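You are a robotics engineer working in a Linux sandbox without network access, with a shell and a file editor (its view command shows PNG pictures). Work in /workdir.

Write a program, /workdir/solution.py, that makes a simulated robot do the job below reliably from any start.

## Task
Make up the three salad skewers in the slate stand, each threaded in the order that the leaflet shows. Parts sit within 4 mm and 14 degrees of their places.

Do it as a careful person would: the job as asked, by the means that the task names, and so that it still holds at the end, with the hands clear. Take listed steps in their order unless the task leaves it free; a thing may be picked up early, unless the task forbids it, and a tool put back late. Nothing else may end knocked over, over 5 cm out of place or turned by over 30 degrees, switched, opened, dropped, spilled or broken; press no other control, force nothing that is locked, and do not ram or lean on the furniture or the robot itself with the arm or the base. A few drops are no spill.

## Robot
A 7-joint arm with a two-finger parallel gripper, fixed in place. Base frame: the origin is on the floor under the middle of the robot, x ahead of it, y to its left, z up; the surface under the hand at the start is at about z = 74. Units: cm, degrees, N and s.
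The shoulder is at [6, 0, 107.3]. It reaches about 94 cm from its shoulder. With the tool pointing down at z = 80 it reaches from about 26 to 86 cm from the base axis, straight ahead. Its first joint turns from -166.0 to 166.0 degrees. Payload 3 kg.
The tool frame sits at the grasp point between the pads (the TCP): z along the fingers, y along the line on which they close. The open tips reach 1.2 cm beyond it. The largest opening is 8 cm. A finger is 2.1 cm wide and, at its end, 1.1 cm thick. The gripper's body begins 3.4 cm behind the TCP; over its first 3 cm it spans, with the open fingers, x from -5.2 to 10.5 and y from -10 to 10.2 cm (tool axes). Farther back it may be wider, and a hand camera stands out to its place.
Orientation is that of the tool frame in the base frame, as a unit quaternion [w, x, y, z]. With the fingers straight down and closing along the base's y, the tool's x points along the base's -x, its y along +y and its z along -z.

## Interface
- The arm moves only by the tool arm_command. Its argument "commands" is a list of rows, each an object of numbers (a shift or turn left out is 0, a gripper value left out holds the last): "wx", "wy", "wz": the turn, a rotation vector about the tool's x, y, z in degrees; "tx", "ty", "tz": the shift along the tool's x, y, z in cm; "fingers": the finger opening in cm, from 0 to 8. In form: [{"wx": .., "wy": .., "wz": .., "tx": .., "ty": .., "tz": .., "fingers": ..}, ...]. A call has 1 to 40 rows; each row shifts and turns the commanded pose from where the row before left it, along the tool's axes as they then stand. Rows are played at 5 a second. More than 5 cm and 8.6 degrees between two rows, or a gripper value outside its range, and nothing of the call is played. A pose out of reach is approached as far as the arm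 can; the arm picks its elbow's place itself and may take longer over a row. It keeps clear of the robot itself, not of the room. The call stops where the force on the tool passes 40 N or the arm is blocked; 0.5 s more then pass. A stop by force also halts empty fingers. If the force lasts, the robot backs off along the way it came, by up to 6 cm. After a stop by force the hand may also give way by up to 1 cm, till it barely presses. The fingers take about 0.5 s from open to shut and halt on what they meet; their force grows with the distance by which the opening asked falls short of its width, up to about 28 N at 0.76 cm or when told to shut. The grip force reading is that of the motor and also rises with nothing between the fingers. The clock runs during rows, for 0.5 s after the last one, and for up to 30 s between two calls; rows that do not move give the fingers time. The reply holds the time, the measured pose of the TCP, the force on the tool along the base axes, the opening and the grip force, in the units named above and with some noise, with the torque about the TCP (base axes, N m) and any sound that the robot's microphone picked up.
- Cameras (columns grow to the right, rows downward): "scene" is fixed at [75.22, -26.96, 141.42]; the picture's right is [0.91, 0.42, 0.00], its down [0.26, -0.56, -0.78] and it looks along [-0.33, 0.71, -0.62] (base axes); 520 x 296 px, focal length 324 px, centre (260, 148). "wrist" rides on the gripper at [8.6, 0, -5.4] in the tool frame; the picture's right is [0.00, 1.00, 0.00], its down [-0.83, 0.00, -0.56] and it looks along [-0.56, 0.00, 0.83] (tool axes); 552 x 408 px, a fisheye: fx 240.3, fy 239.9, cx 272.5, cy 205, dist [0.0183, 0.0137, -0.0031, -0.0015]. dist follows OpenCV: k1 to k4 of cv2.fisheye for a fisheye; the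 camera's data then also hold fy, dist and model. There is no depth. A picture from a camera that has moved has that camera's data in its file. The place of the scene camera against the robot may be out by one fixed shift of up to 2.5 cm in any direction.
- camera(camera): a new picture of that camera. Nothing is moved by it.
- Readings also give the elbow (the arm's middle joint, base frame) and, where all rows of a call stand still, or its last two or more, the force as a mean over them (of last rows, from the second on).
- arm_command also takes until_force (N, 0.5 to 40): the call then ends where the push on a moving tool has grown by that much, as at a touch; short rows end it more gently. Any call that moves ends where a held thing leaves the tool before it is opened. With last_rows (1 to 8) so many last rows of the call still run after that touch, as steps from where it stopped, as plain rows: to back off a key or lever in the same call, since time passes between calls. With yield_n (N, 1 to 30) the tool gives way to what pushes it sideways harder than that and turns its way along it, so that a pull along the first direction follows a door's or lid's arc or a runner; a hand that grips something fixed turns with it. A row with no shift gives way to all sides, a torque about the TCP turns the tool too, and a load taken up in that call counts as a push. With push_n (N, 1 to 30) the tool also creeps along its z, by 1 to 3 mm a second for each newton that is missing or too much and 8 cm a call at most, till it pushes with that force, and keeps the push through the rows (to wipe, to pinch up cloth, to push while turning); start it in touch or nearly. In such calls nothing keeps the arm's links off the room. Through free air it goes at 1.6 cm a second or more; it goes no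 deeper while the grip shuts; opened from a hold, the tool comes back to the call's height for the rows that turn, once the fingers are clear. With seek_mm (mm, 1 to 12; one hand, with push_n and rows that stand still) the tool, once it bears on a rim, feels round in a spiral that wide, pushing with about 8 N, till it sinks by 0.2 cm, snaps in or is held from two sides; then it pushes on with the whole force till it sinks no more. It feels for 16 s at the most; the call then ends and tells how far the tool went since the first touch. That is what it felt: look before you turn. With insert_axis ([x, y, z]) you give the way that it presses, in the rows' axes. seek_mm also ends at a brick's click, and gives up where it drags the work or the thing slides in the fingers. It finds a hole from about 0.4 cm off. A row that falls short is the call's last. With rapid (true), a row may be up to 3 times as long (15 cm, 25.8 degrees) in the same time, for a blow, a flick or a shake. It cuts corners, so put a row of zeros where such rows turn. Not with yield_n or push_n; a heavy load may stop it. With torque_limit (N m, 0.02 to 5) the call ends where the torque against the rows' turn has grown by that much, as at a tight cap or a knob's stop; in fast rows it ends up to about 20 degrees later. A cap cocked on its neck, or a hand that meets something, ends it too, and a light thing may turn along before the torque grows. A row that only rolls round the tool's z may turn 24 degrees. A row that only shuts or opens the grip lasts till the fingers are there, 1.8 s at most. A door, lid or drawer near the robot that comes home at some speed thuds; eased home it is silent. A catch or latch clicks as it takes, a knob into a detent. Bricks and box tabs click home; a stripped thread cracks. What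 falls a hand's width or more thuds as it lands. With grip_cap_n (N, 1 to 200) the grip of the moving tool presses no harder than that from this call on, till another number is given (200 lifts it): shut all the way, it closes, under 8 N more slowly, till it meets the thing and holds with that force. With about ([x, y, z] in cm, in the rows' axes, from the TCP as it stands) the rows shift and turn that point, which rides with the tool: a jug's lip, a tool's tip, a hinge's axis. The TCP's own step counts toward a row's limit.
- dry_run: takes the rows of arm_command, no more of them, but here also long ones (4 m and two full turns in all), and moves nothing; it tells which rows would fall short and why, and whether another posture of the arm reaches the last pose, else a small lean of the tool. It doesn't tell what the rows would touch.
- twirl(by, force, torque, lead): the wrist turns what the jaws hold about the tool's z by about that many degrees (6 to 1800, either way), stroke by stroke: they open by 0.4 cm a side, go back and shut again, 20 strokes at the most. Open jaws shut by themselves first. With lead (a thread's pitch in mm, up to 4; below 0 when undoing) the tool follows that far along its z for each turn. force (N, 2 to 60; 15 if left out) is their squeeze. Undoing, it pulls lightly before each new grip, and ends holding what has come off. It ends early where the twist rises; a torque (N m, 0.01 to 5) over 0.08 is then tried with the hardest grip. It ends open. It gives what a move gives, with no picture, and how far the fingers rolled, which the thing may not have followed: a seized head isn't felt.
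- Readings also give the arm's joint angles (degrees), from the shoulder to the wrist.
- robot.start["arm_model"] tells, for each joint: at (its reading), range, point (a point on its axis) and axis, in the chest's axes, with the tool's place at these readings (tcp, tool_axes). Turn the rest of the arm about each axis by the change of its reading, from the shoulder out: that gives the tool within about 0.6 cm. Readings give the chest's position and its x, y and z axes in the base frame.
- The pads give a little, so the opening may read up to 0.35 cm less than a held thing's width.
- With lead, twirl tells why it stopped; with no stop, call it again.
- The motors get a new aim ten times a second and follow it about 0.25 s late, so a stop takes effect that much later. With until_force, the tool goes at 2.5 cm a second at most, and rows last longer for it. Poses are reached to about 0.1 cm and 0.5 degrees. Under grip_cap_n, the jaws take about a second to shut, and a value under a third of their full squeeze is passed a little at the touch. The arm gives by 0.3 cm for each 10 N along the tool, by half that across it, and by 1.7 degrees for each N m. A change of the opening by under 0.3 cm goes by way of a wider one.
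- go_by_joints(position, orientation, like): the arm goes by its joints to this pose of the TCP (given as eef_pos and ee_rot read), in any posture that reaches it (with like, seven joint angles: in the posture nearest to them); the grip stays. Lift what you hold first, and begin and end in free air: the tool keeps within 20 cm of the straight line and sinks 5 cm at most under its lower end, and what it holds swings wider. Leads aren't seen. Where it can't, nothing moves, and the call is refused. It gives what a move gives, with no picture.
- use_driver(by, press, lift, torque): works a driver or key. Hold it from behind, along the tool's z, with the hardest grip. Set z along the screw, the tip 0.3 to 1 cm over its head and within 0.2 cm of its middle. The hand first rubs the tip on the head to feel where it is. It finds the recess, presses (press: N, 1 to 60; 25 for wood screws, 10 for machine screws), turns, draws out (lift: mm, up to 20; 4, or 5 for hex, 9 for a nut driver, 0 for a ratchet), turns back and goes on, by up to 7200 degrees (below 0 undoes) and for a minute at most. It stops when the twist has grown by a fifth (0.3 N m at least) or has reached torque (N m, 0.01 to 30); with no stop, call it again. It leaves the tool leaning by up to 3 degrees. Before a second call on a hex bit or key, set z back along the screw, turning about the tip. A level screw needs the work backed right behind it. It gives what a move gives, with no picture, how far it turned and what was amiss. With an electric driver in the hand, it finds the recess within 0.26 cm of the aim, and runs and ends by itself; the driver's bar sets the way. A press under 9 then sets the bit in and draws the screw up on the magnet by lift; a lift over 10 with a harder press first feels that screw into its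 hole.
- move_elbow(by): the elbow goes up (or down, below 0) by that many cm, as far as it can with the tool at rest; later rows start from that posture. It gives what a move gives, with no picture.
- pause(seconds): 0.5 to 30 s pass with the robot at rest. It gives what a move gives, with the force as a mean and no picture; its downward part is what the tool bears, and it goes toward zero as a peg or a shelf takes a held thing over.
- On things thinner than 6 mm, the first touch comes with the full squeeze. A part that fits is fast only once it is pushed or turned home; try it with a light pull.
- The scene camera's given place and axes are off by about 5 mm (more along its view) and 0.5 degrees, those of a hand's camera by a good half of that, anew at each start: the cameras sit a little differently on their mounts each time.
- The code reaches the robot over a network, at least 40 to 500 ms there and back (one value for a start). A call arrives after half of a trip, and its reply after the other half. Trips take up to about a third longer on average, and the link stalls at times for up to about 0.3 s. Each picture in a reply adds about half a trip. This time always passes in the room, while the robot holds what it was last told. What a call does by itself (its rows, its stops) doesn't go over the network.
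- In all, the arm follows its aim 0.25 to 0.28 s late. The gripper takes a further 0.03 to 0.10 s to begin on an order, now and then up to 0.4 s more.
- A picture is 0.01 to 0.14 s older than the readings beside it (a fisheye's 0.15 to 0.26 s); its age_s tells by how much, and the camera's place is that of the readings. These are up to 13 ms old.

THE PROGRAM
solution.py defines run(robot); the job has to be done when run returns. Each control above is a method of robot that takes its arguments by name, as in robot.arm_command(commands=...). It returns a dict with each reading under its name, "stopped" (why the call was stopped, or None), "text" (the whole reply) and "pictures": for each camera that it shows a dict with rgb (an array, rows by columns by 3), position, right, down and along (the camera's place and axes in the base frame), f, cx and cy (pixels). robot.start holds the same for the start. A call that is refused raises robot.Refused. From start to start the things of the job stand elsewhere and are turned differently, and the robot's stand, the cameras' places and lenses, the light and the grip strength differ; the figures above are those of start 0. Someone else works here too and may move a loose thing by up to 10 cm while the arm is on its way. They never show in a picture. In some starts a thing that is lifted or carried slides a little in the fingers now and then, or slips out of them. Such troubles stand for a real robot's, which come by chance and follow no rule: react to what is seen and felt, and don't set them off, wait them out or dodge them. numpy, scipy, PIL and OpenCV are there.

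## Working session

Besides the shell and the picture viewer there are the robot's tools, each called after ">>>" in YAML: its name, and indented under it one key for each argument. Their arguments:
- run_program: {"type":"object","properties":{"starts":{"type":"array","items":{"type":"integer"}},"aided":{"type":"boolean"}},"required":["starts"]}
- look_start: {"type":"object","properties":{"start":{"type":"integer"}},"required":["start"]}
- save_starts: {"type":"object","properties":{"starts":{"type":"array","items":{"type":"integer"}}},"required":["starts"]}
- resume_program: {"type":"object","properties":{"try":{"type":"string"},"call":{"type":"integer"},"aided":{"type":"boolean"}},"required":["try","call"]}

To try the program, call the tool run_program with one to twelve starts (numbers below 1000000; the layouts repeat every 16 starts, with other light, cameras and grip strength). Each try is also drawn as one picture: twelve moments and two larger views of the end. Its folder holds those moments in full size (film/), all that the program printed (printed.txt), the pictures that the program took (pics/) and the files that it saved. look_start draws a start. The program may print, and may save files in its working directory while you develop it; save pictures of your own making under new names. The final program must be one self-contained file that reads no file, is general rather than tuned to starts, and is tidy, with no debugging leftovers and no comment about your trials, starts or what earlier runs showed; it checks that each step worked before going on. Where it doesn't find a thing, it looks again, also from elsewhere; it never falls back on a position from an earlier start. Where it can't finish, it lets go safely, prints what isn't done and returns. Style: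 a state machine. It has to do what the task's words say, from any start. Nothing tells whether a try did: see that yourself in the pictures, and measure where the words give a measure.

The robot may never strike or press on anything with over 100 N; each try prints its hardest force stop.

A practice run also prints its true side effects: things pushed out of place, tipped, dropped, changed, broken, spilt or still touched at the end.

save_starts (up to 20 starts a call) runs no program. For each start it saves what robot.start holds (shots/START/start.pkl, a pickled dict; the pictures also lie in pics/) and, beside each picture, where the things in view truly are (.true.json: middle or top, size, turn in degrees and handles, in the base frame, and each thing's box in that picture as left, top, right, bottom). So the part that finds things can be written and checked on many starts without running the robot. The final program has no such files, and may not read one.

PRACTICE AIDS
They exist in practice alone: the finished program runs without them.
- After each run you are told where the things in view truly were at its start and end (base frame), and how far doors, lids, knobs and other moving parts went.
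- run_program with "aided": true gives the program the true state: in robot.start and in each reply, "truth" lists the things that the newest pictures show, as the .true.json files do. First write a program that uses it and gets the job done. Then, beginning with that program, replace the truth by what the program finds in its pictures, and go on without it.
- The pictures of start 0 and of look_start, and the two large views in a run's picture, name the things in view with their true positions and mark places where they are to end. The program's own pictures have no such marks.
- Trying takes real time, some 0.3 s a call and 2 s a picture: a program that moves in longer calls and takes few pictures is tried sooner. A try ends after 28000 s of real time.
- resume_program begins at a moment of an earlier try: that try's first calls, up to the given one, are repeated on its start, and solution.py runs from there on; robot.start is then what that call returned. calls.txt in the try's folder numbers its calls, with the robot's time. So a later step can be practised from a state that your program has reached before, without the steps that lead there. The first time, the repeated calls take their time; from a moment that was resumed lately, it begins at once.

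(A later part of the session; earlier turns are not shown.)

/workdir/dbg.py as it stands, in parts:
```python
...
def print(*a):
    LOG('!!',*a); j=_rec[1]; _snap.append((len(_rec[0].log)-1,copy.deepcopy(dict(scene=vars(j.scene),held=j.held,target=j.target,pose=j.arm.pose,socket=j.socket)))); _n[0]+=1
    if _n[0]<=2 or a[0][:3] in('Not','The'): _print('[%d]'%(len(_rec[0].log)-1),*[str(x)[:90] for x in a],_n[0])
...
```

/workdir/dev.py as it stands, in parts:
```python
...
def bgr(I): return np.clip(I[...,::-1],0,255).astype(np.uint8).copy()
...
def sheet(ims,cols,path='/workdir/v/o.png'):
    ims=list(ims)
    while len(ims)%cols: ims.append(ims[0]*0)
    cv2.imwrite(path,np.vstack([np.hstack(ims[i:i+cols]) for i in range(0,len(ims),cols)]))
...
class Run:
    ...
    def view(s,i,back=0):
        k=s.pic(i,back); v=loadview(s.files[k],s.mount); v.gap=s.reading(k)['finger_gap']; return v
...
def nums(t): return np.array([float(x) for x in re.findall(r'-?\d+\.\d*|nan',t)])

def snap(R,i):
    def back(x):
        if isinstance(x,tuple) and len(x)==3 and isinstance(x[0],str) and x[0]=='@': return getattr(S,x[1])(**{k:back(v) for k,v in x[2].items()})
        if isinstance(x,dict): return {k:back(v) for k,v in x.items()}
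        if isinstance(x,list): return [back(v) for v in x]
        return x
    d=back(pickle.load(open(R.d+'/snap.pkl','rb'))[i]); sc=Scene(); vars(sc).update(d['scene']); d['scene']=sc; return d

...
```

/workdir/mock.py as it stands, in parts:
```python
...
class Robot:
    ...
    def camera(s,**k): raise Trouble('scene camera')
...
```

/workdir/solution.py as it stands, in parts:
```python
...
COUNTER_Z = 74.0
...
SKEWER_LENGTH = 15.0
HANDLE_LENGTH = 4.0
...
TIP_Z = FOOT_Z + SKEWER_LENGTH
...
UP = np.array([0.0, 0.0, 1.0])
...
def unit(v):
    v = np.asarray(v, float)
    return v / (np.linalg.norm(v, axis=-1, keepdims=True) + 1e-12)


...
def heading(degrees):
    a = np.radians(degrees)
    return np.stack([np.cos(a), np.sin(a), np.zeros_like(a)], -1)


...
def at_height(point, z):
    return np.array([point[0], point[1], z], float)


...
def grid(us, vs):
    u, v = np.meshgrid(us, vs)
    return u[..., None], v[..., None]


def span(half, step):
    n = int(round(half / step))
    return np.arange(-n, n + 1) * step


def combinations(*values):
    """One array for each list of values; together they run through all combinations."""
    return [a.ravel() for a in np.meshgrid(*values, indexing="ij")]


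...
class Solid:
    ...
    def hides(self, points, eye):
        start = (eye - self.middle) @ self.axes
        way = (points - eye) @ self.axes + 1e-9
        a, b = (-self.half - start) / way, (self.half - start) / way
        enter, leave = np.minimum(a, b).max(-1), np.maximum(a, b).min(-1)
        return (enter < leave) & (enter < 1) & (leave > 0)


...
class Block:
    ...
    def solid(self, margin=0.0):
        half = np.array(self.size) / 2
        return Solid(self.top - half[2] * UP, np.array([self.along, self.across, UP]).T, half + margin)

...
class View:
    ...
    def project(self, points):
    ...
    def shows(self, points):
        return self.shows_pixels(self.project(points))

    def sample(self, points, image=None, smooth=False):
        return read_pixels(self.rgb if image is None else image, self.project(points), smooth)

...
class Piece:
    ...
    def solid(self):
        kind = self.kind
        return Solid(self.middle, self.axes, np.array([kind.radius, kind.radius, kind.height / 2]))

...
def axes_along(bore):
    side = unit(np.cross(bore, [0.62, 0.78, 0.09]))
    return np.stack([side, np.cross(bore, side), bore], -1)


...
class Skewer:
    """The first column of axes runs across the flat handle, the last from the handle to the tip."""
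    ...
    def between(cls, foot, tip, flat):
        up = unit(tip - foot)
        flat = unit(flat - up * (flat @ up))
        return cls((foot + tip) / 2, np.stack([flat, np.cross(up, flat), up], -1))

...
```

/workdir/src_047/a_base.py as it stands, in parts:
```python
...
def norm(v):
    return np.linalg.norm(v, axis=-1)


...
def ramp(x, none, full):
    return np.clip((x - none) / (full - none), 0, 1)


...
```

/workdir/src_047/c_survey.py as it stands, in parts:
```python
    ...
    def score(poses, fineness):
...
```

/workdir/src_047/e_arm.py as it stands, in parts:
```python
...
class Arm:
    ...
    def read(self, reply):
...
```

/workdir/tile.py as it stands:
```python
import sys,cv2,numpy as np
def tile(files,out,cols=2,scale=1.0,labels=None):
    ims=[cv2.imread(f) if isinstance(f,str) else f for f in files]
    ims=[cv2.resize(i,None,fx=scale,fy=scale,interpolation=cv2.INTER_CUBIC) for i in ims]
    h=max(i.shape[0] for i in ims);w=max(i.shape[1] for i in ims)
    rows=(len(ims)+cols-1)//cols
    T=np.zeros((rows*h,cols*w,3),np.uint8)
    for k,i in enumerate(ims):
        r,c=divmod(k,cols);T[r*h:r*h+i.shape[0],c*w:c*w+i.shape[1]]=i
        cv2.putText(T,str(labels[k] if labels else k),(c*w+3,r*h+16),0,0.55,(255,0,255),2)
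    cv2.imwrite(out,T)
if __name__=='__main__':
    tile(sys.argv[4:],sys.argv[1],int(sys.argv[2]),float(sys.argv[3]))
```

```bash
cd /workdir && cat > t84.py <<'EOF'
from dev import *
ims=[]
for n in (576,579,583,585,577,578,581,587):
    R=Run(f'048_start{n}')
    i=[i for i,l in R.lines if l.startswith('close')]
    print(n,[l[:150] for i_,l in R.lines if 'INJECT' in l or l.startswith('!!')])
    if not i: continue
    for b in (3,2):
        ims.append(cv2.resize(bgr(R.view(i[0],b).raw),(414,306)))
sheet(ims,4)
EOF
python3 t84.py
```

```text
576 ['INJECT 0 [22.49 59.4  95.86]', '!! plant_skewer: a move was stopped: injected slip']
579 ['INJECT 0 [10.76 72.17 95.67]', '!! plant_skewer: a move was stopped: injected slip']
583 ['INJECT 0 [44.93 51.95 95.88]', '!! plant_skewer: a move was stopped: injected slip']
585 ['INJECT 2 [33.14 59.93 95.94]', '!! plant_skewer: a move was stopped: injected slip']
577 ['INJECT 2 [26.76 57.98 97.53]', '!! plant_skewer: a move was stopped: injected slip']
578 ['INJECT 1 [16.28 68.6  95.75]', '!! plant_skewer: a move was stopped: injected slip']
581 ['INJECT 2 [26.99 51.   95.81]', '!! plant_skewer: a move was stopped: injected slip']
587 ['INJECT 0 [23.9  66.11 95.71]', '!! plant_skewer: a move was stopped: injected slip']
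```

View /workdir/v/o.png

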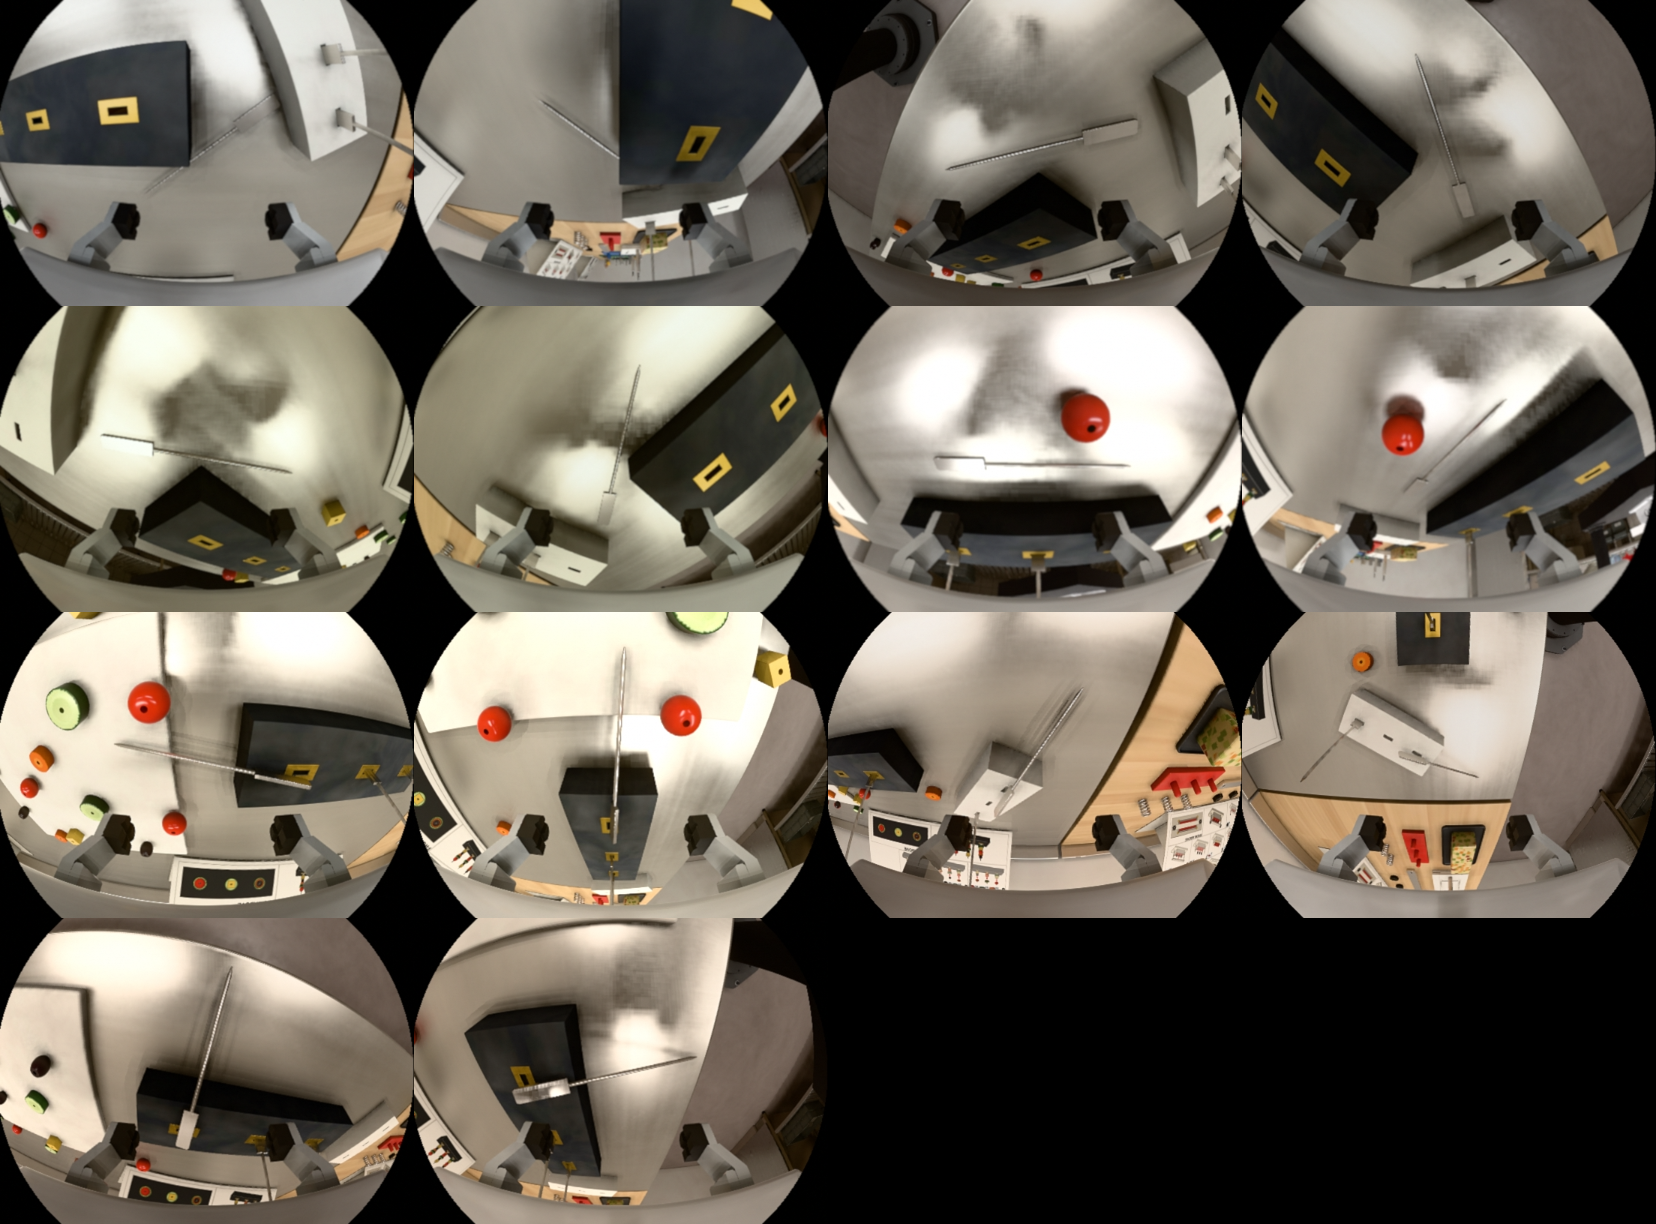

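```bash
cd /workdir && cat > t85.py <<'EOF'
from dev import *
for n in (576,579,583,585,577,578,581,587,590,582,584):
    R=Run(f'048_start{n}')
    inj=[i for i,l in R.lines if 'INJECT' in l][0]
    T=[t for nm,k,rep in R.L[inj:] for t in rep.get('truth') or [] if t['name']=='steel skewer']
    seen=[]
    for t in T[::-1]:
        if not any(norm(np.array(t['centre'])-s)<.5 for s in seen):
            seen.append(np.array(t['centre']))
            if abs(t['centre'][2]-82.5)>.3: print(n,len(R.L),{k:v for k,v in t.items() if k not in('box','name')})
    print('   stand',R.stand.top,round(R.stand.yaw,1),'holder',R.holder.top,round(R.holder.yaw,1))
EOF
python3 t85.py; tail -5 runs/048_start579/calls.txt | cut -c1-200; python3 -c "import cv2; print(cv2.__version__, hasattr(cv2,'createLineSegmentDetector'))"
```

```text
576 135 {'centre': [25.4, 65.6, 74.1], 'size': [1.2, 0.3, 15.0], 'yaw': -97.0, 'tilt': 90, 'foot_top_z': [74.0, 74.3]}
   stand [31.85 53.06 77.41] -44.9 holder [14.11 65.3  77.4 ] 69.1
579 130 {'centre': [10.8, 65.6, 74.1], 'size': [1.2, 0.3, 15.0], 'yaw': 17.0, 'tilt': 90, 'foot_top_z': [74.0, 74.3]}
   stand [24.75 60.   77.34] -45.0 holder [ 8.34 79.57 77.4 ] 41.8
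583 116 {'centre': [49.6, 47.9, 74.1], 'size': [1.2, 0.3, 15.0], 'yaw': 33.0, 'tilt': 90, 'foot_top_z': [74.0, 74.3]}
   stand [44.99 35.1  77.36] -89.9 holder [49.17 60.55 77.4 ] 15.3
585 251 {'centre': [37.5, 59.1, 74.1], 'size': [1.2, 0.3, 15.0], 'yaw': 43.0, 'tilt': 90, 'foot_top_z': [74.0, 74.3]}
   stand [31.87 52.94 77.41] -45.1 holder [23.62 74.76 77.4 ] 40.1
577 198 {'centre': [31.6, 52.2, 77.1], 'size': [1.2, 0.3, 15.0], 'yaw': 81.0, 'tilt': 105, 'foot_top_z': [74.6, 79.6]}
   stand [21.26 63.7  77.4 ] -44.8 holder [ 2.92 79.68 77.4 ] 64.4
578 146 {'centre': [4.8, 71.0, 76.7], 'size': [1.2, 0.3, 15.0], 'yaw': -169.0, 'tilt': 111, 'foot_top_z': [73.5, 79.9]}
   stand [24.73 53.09 77.38] -45.0 holder [13.88 72.67 77.4 ] 10.5
581 226 {'centre': [22.0, 46.1, 76.5], 'size': [1.2, 0.3, 15.0], 'yaw': -41.0, 'tilt': 109, 'foot_top_z': [73.8, 79.3]}
   stand [21.31 56.59 77.35] -44.7 holder [ 5.27 73.66 77.4 ] 30.8
587 116 {'centre': [21.9, 66.6, 84.9], 'size': [1.2, 0.3, 15.0], 'yaw': -7.0, 'tilt': 0, 'foot_top_z': [77.4, 92.4]}
   stand [31.81 59.98 77.36] -44.9 holder [12.72 73.53 77.4 ] 79.6
590 133 {'centre': [54.7, 36.7, 84.9], 'size': [1.2, 0.3, 15.0], 'yaw': 82.0, 'tilt': 0, 'foot_top_z': [77.4, 92.4]}
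   stand [54.97 35.11 77.31] -89.8 holder [52.68 57.79 77.4 ] 13.0
   stand [14.06 56.63 77.32] -45.2 holder [ 4.18 76.03 77.4 ] 72.1
   stand [28.35 49.5  77.35] -45.2 holder [13.81 61.79 77.4 ] 37.6
125 167.2 s camera
126 168.6 s move_elbow
127 168.7 s dry_run
128 172.1 s arm_command
129 172.1 s camera
4.12.0 True
```

```bash
cd /workdir
cat > src/d_lost.py <<'EOF'


# ---------------------------------------------------------------- a skewer that has fallen

def thin_line(strip, half):
    """For each pixel, from 0 to 1: how plainly a thin line runs down the strip there, within so many columns."""
    steps = np.diff(strip, axis=1, append=strip[:, -1:])
    ups, downs = (cv2.blur(np.maximum(sign * steps, 0), (2 * half, 1)) * 2 * half for sign in (1, -1))
    return np.tanh(np.maximum(np.minimum(ups, downs) - 0.1 * np.abs(ups - downs), 0) / 0.08)


def shades(view, points, screens):
    """The log of the brightness at points, and whether the view shows them."""
    seen = view.shows(points)
    for screen in screens:
        seen &= ~screen.hides(points, view.origin)
    return np.log(view.sample(points, smooth=True).mean(-1).clip(0) + 20), seen


def line_sightings(view, place, count=25):
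    """The plainest thin lines around a place: for each a ray to it, and the normal of its plane through the camera."""
    u, v = grid(span(24, 0.1), span(24, 0.1))
    ground, seen = shades(view, at_height(place, COUNTER_Z) + u * heading(0) + v * heading(90), ())
    size, yaws = len(ground), np.arange(0, 180, 2.0)
    scores = []
    for yaw in yaws:
        spin = cv2.getRotationMatrix2D((size // 2, size // 2), yaw, 1)
        strip, inside = (cv2.warpAffine(image.astype(np.float32), spin, ground.shape) for image in (ground, seen))
        lines = thin_line(cv2.blur(strip, (1, 9)), 3) * cv2.erode(inside, np.ones((9, 9)))
        scores.append(cv2.blur(lines, (3, 81))[::10])
    scores = np.array(scores)
    found = []
    k, row, col = np.nonzero((scores == ndimage.maximum_filter(scores, (5, 9, 7))) & (scores > 0.15))
    for i in np.argsort(-scores[k, row, col]):
        across, along = heading(yaws[k[i]]), heading(yaws[k[i]] + 90)
        point = at_height(place, COUNTER_Z) + 0.1 * ((col[i] - size // 2) * across + (10 * row[i] - size // 2) * along)
        ray = unit(point - view.origin)
        normal = unit(np.cross(ray, along))
        if all(abs(normal @ other) < 0.9995 or ray @ beside < 0.97 for beside, other in found):
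            found.append((ray, normal))
    return found[:count]


def lines_in_space(views, place):
    """A point and the direction of each line on which sightings in two views agree."""
    sightings = [(view.origin, *sighting) for view in views for sighting in line_sightings(view, place)]
    for (a, ray_a, normal_a), (b, ray_b, normal_b) in itertools.combinations(sightings, 2):
        if a is not b and abs(normal_a @ normal_b) < 0.97:
            p = a + ray_a * ((b - a) @ normal_b) / (ray_a @ normal_b + 1e-9)
            q = b + ray_b * ((a - b) @ normal_a) / (ray_b @ normal_a + 1e-9)
            middle = (p + q) / 2
            if norm(p - q) < 8 and COUNTER_Z - 0.3 < middle[2] < TIP_Z and norm((middle - place)[:2]) < 22:
                yield middle, unit(np.cross(normal_a, normal_b))


def skewer_on_line(views, point, direction, screens):
    """How well a skewer that lies along a line can match the views, and that skewer."""
    step, cell = 0.125, 0.05
    lengths, across = span(15, step), span(1.1, cell)
    line, middle = point + lengths[:, None] * direction, len(across) // 2
    rolls = heading(np.arange(0, 180, 7.5)) @ axes_along(direction).T
    rod, handle, weight = 0.0, 0.0, 0.0
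    for view in views:
        side = unit(np.cross(direction, view.origin - point))
        strip, _ = shades(view, line[:, None] + across[:, None] * side, ())
        seen = shades(view, line, screens)[1] * (line[:, 2] > COUNTER_Z - 0.4) / norm(line - view.origin)
        strip = cv2.blur(strip, (1, 5))
        thin = thin_line(strip, 6)
        edges = np.tanh(np.abs(strip - np.roll(strip, 3, 1)) / 0.08)
        half = np.rint((0.6 * np.abs(rolls @ side) + 0.15 * np.abs(np.cross(rolls, direction) @ side)) / cell).astype(int)
        rod = rod + seen * (thin[:, middle] - thin[:, [middle - 12, middle + 12]].mean(1) / 2)
        sides = (edges[:, middle + half + 1] + edges[:, middle - half + 2]) / 2
        handle = handle + seen[:, None] * (sides - edges[:, [3, -1]].mean(1, keepdims=True) / 2)
        weight = weight + seen
    rod, handle = rod / (weight + 0.02), handle / (weight[:, None] + 0.02)
    n, short, best = round(SKEWER_LENGTH / step), round(HANDLE_LENGTH / step), []
    for sign in (1, -1):
        rods, handles = (np.cumsum(values[::sign] - 0.2, 0) for values in (rod, handle))
        feet = np.arange(len(lengths) - n)
        scores = ((rods[feet + n] - rods[feet + short])[:, None] + 1.5 * (handles[feet + short] - handles[feet])) / n
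        k, roll = np.unravel_index(scores.argmax(), scores.shape)
        foot = line[::sign][k] + sign * direction * step / 2
        best.append((scores.max(), Skewer.between(foot, foot + sign * SKEWER_LENGTH * direction, rolls[roll])))
    return max(best, key=lambda result: result[0])
EOF
cat > t86.py <<'EOF'
from dev import *
import time
def true_skewer(R):
    inj=[i for i,l in R.lines if 'INJECT' in l][0]
    T=[t for nm,k,rep in R.L[inj:] for t in rep.get('truth') or [] if t['name']=='steel skewer' and abs(t['centre'][2]-82.5)>.3]
    return T[-1] if T else None
def draw(I,w,s,col):
    for l in np.arange(0,15.1,1): cv2.circle(I,tuple(w.project(s.point(l)+0*UP).round().astype(int).tolist()),1,col,-1)
    q=w.project(np.array([s.point(a)+b*s.axes[:,0] for a,b in ((0,-.6),(0,.6),(4,.6),(4,-.6))]))
    cv2.polylines(I,[(q*16).astype(np.int32)],True,col,1,cv2.LINE_AA,4)
if __name__=='__main__':
  ims=[]
  for n in map(int,sys.argv[1:]):
    R=Run(f'048_start{n}'); t=true_skewer(R)
    inj,l=[(i,l) for i,l in R.lines if 'INJECT' in l][0]; place=nums(l)
    end=[i for i,l in R.lines if l.startswith('surveyed')][0]
    views=[R.view(k) for k in R.files if inj<k<=end][:9]
    views=sorted(views,key=lambda v:norm(v.origin-place)+100*(not v.shows(at_height(place,74))))[:5]
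    t0=time.time(); L=list(lines_in_space(views,place)); t1=time.time()
    screens=[R.stand.solid(-.1),R.holder.solid(-.1)]
    res=sorted((skewer_on_line(views,p,d,screens) for p,d in L),key=lambda r:-r[0]); t2=time.time()
    print(n,len(L),'t %.1f %.1f'%(t1-t0,t2-t1),t and (t['centre'],t['yaw'],t['tilt']))
    out=[]
    for sc,s in res:
        if all(norm(s.middle-o.middle)>2 for o in out) and len(out)<5:
            out.append(s); print('   %.2f'%sc,s.middle,s.axes[:,2],s.axes[:,0],'<<<' if t and norm(s.middle-t['centre'])<1.5 else '')
    for w in views[:3]:
        I=bgr(w.raw)
        for s,c in zip(out,((0,0,255),(0,255,0),(255,0,0))): draw(I,w,s,c)
        ims.append(I)
  sheet(ims,3)
EOF
python3 t86.py 576 579 583
```

```text
576 499 t 8.8 21.6 ([25.4, 65.6, 74.1], -97.0, 90)
   0.49 [14.   65.34 84.74] [ 0.01 -0.02  1.  ] [-0.86  0.51  0.02] 
   0.42 [13.87 65.21 90.95] [ 0.04  0.05 -1.  ] [ 0.24 -0.97 -0.04] 
   0.38 [13.97 65.29 88.38] [ 0.04  0.01 -1.  ] [-0.28 -0.96 -0.02] 
   0.37 [15.66 69.44 83.5 ] [-0.02  0.02  1.  ] [-0.28 -0.96  0.02] 
   0.32 [17.23 64.5  74.38] [0.38 0.92 0.07] [-0.13  0.12 -0.98] 
579 960 t 5.9 27.0 ([10.8, 65.6, 74.1], 17.0, 90)
   0.71 [-2.67 84.74 73.89] [0.69 0.72 0.  ] [ 0.66 -0.63  0.41] 
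   0.52 [10.9  65.51 74.  ] [ 0.28 -0.96  0.  ] [-0.93 -0.27 -0.24] <<<
   0.42 [11.65 82.66 82.99] [-0.01  0.01  1.  ] [-0.62 -0.78  0.01] 
   0.41 [ 8.35 79.7  82.89] [-0.01  0.    1.  ] [-0.72 -0.69 -0.01] 
   0.38 [11.61 60.87 92.9 ] [ 0.25  0.12 -0.96] [ 0.69 -0.72  0.08] 
583 733 t 6.3 24.5 ([49.6, 47.9, 74.1], 33.0, 90)
   0.71 [41.28 71.94 73.88] [-1.  0.  0.] [-0.   -0.78  0.62] 
   0.66 [46.66 72.   73.85] [ 1.    0.05 -0.03] [ 0.06 -0.87  0.49] 
   0.41 [49.15 60.55 84.48] [-0.    0.01  1.  ] [-0.87 -0.48  0.  ] 
   0.37 [49.02 60.6  86.62] [ 0.04 -0.01 -1.  ] [ 0.69 -0.72  0.03] 
   0.33 [53.37 61.66 83.26] [0.   0.03 1.  ] [-0.93 -0.37  0.01] 
```

View /workdir/v/o.png

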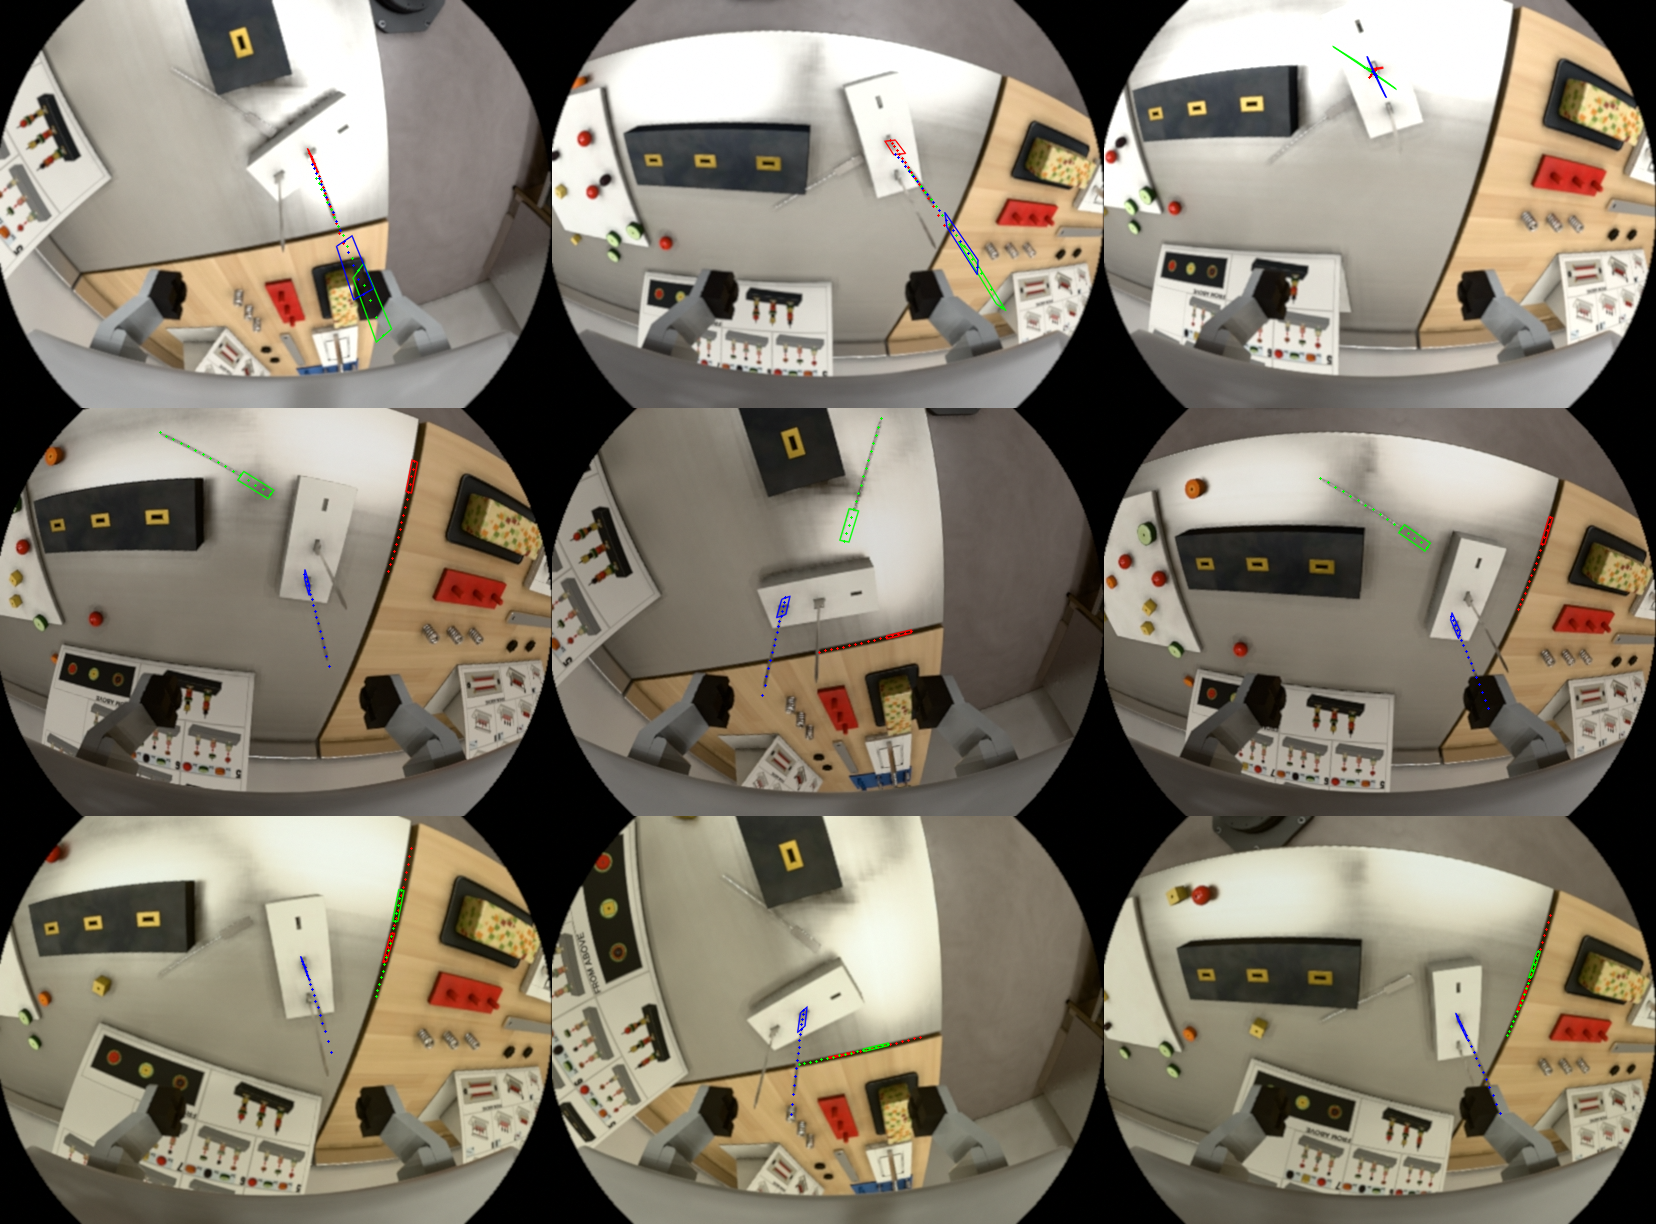

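```bash
cd /workdir && cat > t87.py <<'EOF'
from t86 import *
ims=[]
for n in (576,579,583,585):
    R=Run(f'048_start{n}'); t=true_skewer(R); c=np.array(t['centre'])
    inj,l=[(i,l) for i,l in R.lines if 'INJECT' in l][0]; place=nums(l)
    end=[i for i,l in R.lines if l.startswith('surveyed')][0]
    views=[R.view(k) for k in R.files if inj<k<=end][:9]
    views=sorted(views,key=lambda v:norm(v.origin-place)+100*(not v.shows(at_height(place,74))))[:5]
    views+=[R.view(k) for k in R.files if k>end][:3]
    u,v=grid(span(2,.05),span(9,.05))
    for w in views:
        g,seen=shades(w,at_height(c,74.15)+u*heading(t['yaw'])+v*heading(t['yaw']+90),())
        g=g-cv2.blur(g,(41,41))
        ims.append(np.clip(128+g*500,0,255).astype(np.uint8)[...,None].repeat(3,2))
sheet(ims,16)
I=cv2.imread('v/o.png'); cv2.imwrite('v/o.png',cv2.resize(I,None,fx=1.3,fy=1.3))
EOF
python3 t87.py
```

```text
(no output)
```

View /workdir/v/o.png

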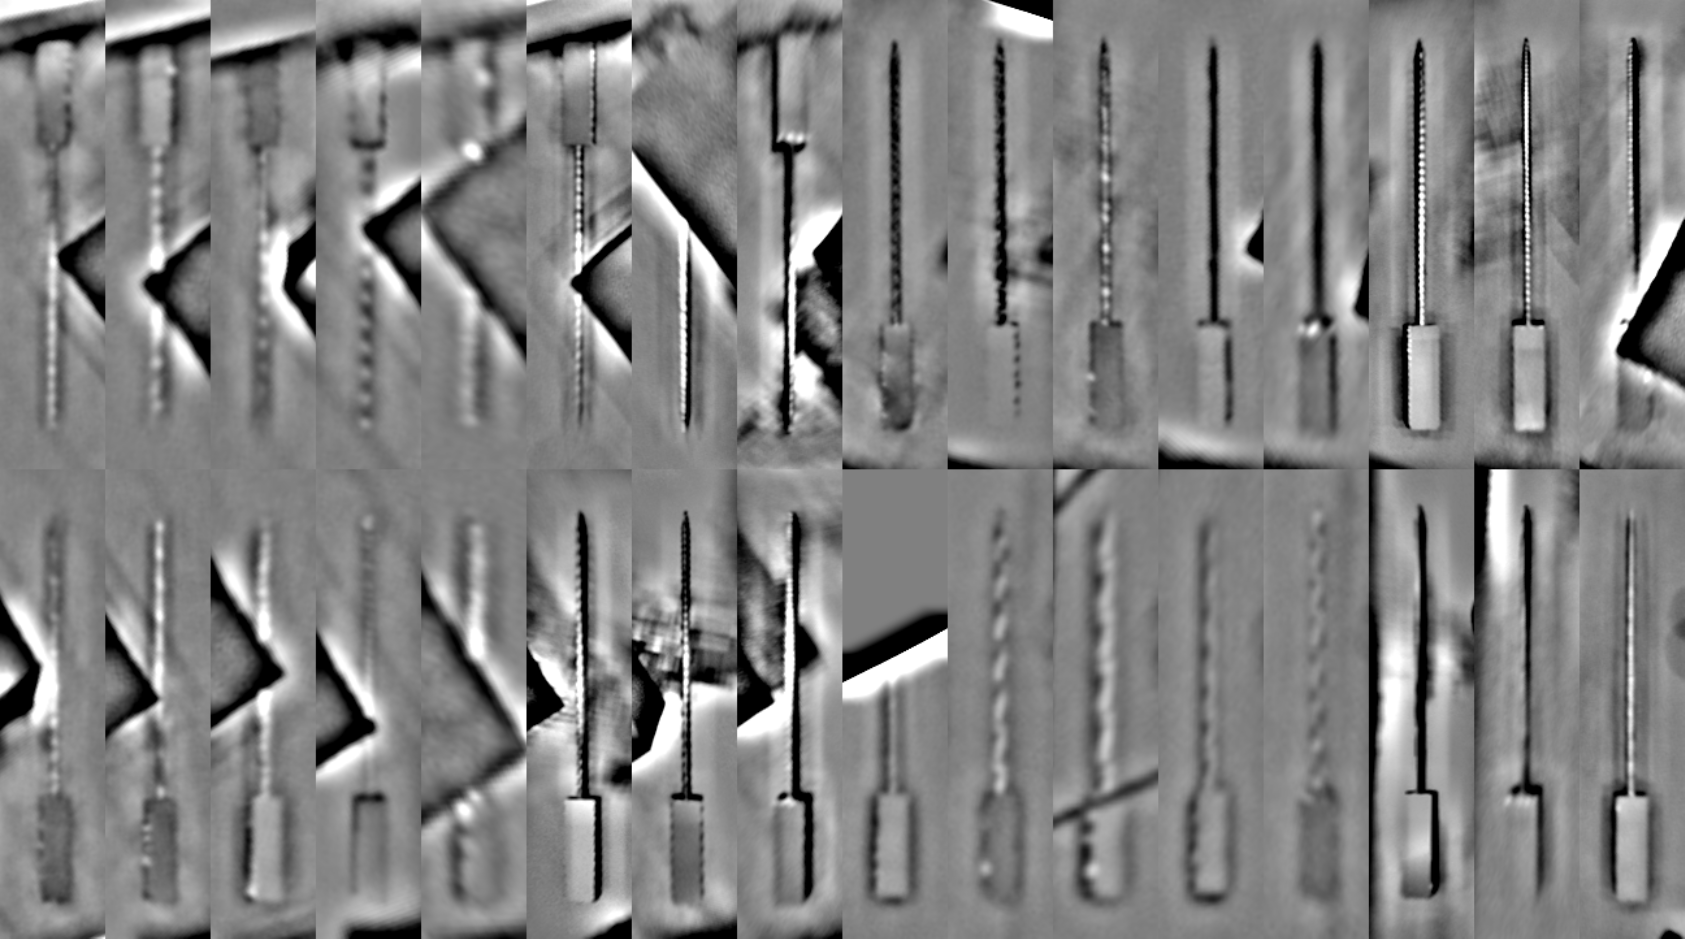

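```bash
cd /workdir && cat > src/d_lost.py <<'EOF'


# ---------------------------------------------------------------- a skewer that has fallen

FAINT = 0.03                        # a step in the log of the brightness that shows plainly on the counter


def shades(view, points):
    return np.log(view.sample(points, smooth=True).mean(-1).clip(0) + 20)


def in_sight(view, points, screens):
    return np.all([view.shows(points)] + [~screen.hides(points, view.origin) for screen in screens], 0)


def thin_line(strip, half):
    """For each pixel, up to 1: how plainly a lone line runs down the strip within so many columns of it."""
    steps = np.diff(strip, axis=1, append=strip[:, -1:])
    ups, downs = (cv2.blur(np.maximum(sign * steps, 0), (2 * half, 1)) * 2 * half for sign in (1, -1))
    line = np.minimum(ups, downs)
    beside = (np.roll(line, 2 * half, 1) + np.roll(line, -2 * half, 1)) / 2
    return np.tanh(line / (FAINT + 2 * beside + 0.25 * np.abs(ups - downs)))


def line_sightings(view, place, screens, count=25):
    """The plainest thin lines around a place: a ray to each, the normal of its plane through the camera, its score."""
    cell, yaws = 0.1, np.arange(0, 180, 2.0)
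    u, v = grid(span(24, cell), span(24, cell))
    ground = at_height(place, COUNTER_Z) + u * heading(0) + v * heading(90)
    layers = np.dstack([shades(view, ground), in_sight(view, ground, screens)]).astype(np.float32)
    middle, scores = len(ground) // 2, []
    for yaw in yaws:
        strip, seen = cv2.split(cv2.warpAffine(layers, cv2.getRotationMatrix2D((middle, middle), yaw, 1), ground.shape[:2]))
        scores.append(cv2.blur(thin_line(cv2.blur(strip, (1, 9)), 4) * cv2.erode(seen, np.ones((5, 5))), (3, 81))[::10])
    scores, found = np.array(scores), []
    peaks = np.argwhere((scores == ndimage.maximum_filter(scores, (5, 9, 7))) & (scores > 0.2))
    for k, row, col in sorted(peaks, key=lambda peak: -scores[tuple(peak)])[:10 * count]:
        across, along = heading(yaws[k]), heading(yaws[k] + 90)
        ray = unit(ground[middle, middle] + cell * ((col - middle) * across + (10 * row - middle) * along) - view.origin)
        normal = unit(np.cross(ray, along))
        if all(norm(np.cross(normal, other)) > 0.02 or ray @ beside < 0.97 for beside, other, _ in found):
            found.append((ray, normal, scores[k, row, col]))
    return found[:count]


def lines_in_space(views, place, screens, count=60):
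    """A point and the direction of the lines on which most of the views' sightings agree."""
    sightings = [(index, view.origin, *sighting) for index, view in enumerate(views)
                 for sighting in line_sightings(view, place, screens)]
    if not sightings:
        return []
    indices, eyes, rays, normals, scores = map(np.array, zip(*sightings))
    lines = []
    for a, b in itertools.combinations(range(len(sightings)), 2):
        if indices[a] != indices[b] and abs(normals[a] @ normals[b]) < 0.98:
            p, q = (eyes[i] + rays[i] * ((eyes[j] - eyes[i]) @ normals[j]) / (rays[i] @ normals[j] + 1e-9)
                    for i, j in ((a, b), (b, a)))
            middle, direction = (p + q) / 2, unit(np.cross(normals[a], normals[b]))
            if norm(p - q) < 8 and COUNTER_Z - 0.3 < middle[2] < TIP_Z and norm((middle - place)[:2]) < 20:
                miss = np.abs(((middle - eyes) * normals).sum(1)) + 3 * np.abs(normals @ direction)
                support = scores * ramp(miss, 0.5, 0.15) * (norm(np.cross(middle - eyes, rays)) < 7)
                lines.append((sum(ndimage.maximum(support, indices, np.unique(indices))), middle, direction))
    kept = []
    for _, middle, direction in sorted(lines, key=lambda line: -line[0]):
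        if all(norm(np.cross(middle - p, d)) + 4 * norm(np.cross(direction, d)) > 0.25 for p, d in kept):
            kept.append((middle, direction))
    return kept[:count]


def skewer_on_line(views, point, direction, screens):
    """How well a skewer that lies along a line can match the views, and that skewer."""
    step, cell = 0.125, 0.05
    across, line = span(1.3, cell), point + span(16, step)[:, None] * direction
    flats, middle = heading(np.arange(0, 180, 7.5)) @ axes_along(direction).T, len(across) // 2
    rod, handle, weight = 0.0, 0.0, 0.02
    for view in views:
        side = unit(np.cross(direction, view.origin - point))
        strip = cv2.blur(shades(view, line[:, None] + across[:, None] * side), (1, 5))
        seen = in_sight(view, line, screens) * (line[:, 2] > COUNTER_Z - 0.4) / norm(line - view.origin)
        edges = np.abs(np.roll(strip, -2, 1) - np.roll(strip, 2, 1))
        edges = np.tanh(edges / (FAINT + 2 * edges[:, [4, 6, -7, -5]].mean(1, keepdims=True)))
        half = np.rint((0.6 * np.abs(flats @ side) + 0.15 * np.abs(np.cross(flats, direction) @ side)) / cell).astype(int)
        rod = rod + seen * thin_line(strip, 7)[:, middle]
        handle = handle + seen * np.sqrt(edges[:, middle + half] * edges[:, middle - half]).T
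        weight = weight + seen
    n, short, beyond = (round(length / step) for length in (SKEWER_LENGTH, HANDLE_LENGTH, 2.0))
    feet, results = np.arange(beyond, len(line) - n - beyond), []
    for sign in (1, -1):
        rods, handles = (np.cumsum((values / weight)[..., ::sign], -1) for values in (rod, handle))
        scores = (rods[feet + n] - rods[feet + short] + 2 * (handles[:, feet + short] - handles[:, feet])
                  - 2 * (rods[feet + n + beyond] - rods[feet + n] + rods[feet] - rods[feet - beyond])) / (n + short)
        flat, k = np.unravel_index(scores.argmax(), scores.shape)
        foot = line[::sign][feet[k]] + sign * direction * step / 2
        results.append((scores.max(), Skewer.between(foot, foot + sign * SKEWER_LENGTH * direction, flats[flat])))
    return max(results, key=lambda result: result[0])
EOF
python3 - <<'EOF'
import re
s=open('/workdir/t86.py').read()
s=s.replace("t0=time.time(); L=list(lines_in_space(views,place)); t1=time.time()\n    screens=[R.stand.solid(-.1),R.holder.solid(-.1)]",
"sc=snap(R,[i for i,l in R.lines if l.startswith('!!')][0])['scene']\n    rods=[replace(k.solid(),half=np.array([.6,.6,8])) for k in sc.spare+sc.planted if k]+[sc.leaflet]\n    t0=time.time(); L=list(lines_in_space(views,place,rods)); t1=time.time()\n    screens=[R.stand.solid(-.1),R.holder.solid(-.1)]+rods")
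s=s.replace("len(out)<5","len(out)<3").replace("for sc,s in res","for sco,s in res").replace("'   %.2f'%sc,","'   %.2f'%sco,")
open('/workdir/t86.py','w').write(s)
EOF
python3 t86.py 576 579 583 585 577 578 581 587 590 582 584 589
```

```text
576 60 t 26.1 1.4 ([25.4, 65.6, 74.1], -97.0, 90)
   0.55 [17.07 63.81 74.55] [-0.38 -0.93 -0.04] [-0.41  0.13  0.9 ] 
   0.49 [33.31 44.33 81.62] [-0.37  0.11  0.92] [ 0.43 -0.86  0.27] 
   0.45 [35.23 42.22 81.69] [ 0.73 -0.68  0.07] [-0.2  -0.12  0.97] 
579 60 t 15.8 1.5 ([10.8, 65.6, 74.1], 17.0, 90)
   0.68 [10.93 65.39 74.  ] [ 0.28 -0.96  0.  ] [-0.93 -0.27 -0.24] <<<
   0.66 [-6.32 81.3  73.75] [-0.69 -0.72  0.  ] [ 0.66 -0.63  0.41] 
   0.65 [-1.36 86.   73.93] [0.75 0.66 0.04] [ 0.56 -0.66  0.49] 
583 60 t 20.1 1.8 ([49.6, 47.9, 74.1], 33.0, 90)
   0.54 [41.86 53.14 92.26] [ 0.2  -0.31 -0.93] [-0.98 -0.09 -0.18] 
   0.53 [50.44 57.47 74.48] [0.96 0.28 0.  ] [-0.01  0.02 -1.  ] 
   0.44 [55.16 58.94 74.69] [0.96 0.25 0.14] [-0.15  0.01  0.99] 
585 60 t 21.3 2.0 ([37.5, 59.1, 74.1], 43.0, 90)
   0.52 [26.07 72.6  74.22] [-0.77 -0.64  0.  ] [ 0.06 -0.08 -1.  ] 
   0.45 [40.19 56.3  74.21] [ 0.69 -0.72  0.  ] [-0.25 -0.24  0.94] 
   0.42 [34.13 61.06 75.64] [-0.8   0.54  0.27] [ 0.01 -0.44  0.9 ] 
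577 60 t 21.1 1.6 ([31.6, 52.2, 77.1], 81.0, 105)
   0.66 [31.49 52.3  77.3 ] [ 0.65 -0.73 -0.2 ] [-0.11 -0.35  0.93] <<<
   0.56 [34.34 50.87 74.02] [-0.67 -0.74 -0.06] [ 0.1  -0.01 -0.99] 
   0.55 [42.56 60.01 74.61] [-0.72 -0.69  0.05] [ 0.03 -0.1  -0.99] 
578 60 t 14.6 1.7 ([4.8, 71.0, 76.7], -169.0, 111)
   0.72 [ 4.76 70.98 76.81] [-0.9  -0.11 -0.43] [-0.42 -0.13  0.9 ] <<<
   0.58 [ 5.4  85.98 74.  ] [-0.69 -0.72  0.  ] [ 0.66 -0.63  0.41] 
   0.57 [13.97 69.43 74.73] [-0.98 -0.17  0.  ] [ 0.05 -0.26  0.96] 
581 60 t 23.3 1.4 ([22.0, 46.1, 76.5], -41.0, 109)
   0.75 [21.9  45.97 76.28] [-0.67 -0.67 -0.33] [ 0.74 -0.6  -0.29] <<<
   0.55 [31.9  41.56 74.36] [-0.72 -0.69  0.  ] [ 0.03 -0.04 -1.  ] 
   0.55 [42.26 52.53 74.99] [0.72 0.69 0.07] [ 0.26 -0.35  0.9 ] 
587 60 t 24.3 1.9 ([21.9, 66.6, 84.9], -7.0, 0)
   0.65 [21.93 66.58 84.72] [-0.04 -0.    1.  ] [-0.96  0.28 -0.04] <<<
   0.54 [16.08 73.01 74.6 ] [-0.17 -0.98  0.  ] [-0.07  0.01 -1.  ] 
   0.49 [33.33 51.31 81.13] [-0.51  0.26  0.82] [ 0.44 -0.74  0.51] 
590 60 t 24.6 1.9 ([54.7, 36.7, 84.9], 82.0, 0)
   0.70 [54.7  36.87 84.81] [-0.01  0.01  1.  ] [-0.02 -1.    0.01] <<<
   0.59 [54.65 54.95 74.11] [0.98 0.2  0.07] [-0.   -0.32  0.95] 
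   0.55 [67.37 17.41 74.49] [1.   0.   0.03] [ 0.02 -0.42 -0.91] 
582 60 t 18.7 1.4 None
   0.67 [-13.15  81.6   73.95] [-0.75 -0.66 -0.05] [ 0.56 -0.66  0.5 ] 
   0.65 [ 2.81 71.81 84.18] [-0.   -0.01  1.  ] [-0.15 -0.99 -0.01] 
   0.59 [ 7.24 75.13 74.46] [-0.31 -0.95  0.  ] [-0.25  0.08 -0.96] 
584 60 t 23.3 1.9 None
   0.67 [-2.76 70.63 74.  ] [-0.72 -0.69  0.  ] [ 0.58 -0.6   0.54] 
   0.66 [13.82 61.86 84.43] [ 0.01 -0.02  1.  ] [ 0.7  -0.72 -0.03] 
   0.59 [16.27 59.61 75.01] [0.8  0.6  0.11] [ 0.11 -0.32  0.94] 
589 60 t 32.7 1.9 None
   0.62 [19.08 58.64 84.78] [-0.03 -0.03  1.  ] [-1.    0.02 -0.03] 
   0.48 [21.36 71.32 74.37] [-0.53 -0.85  0.  ] [ 0.02 -0.01 -1.  ] 
   0.46 [16.46 65.2  81.92] [ 0.18 -0.35  0.92] [ 0.56 -0.73 -0.39] 
```

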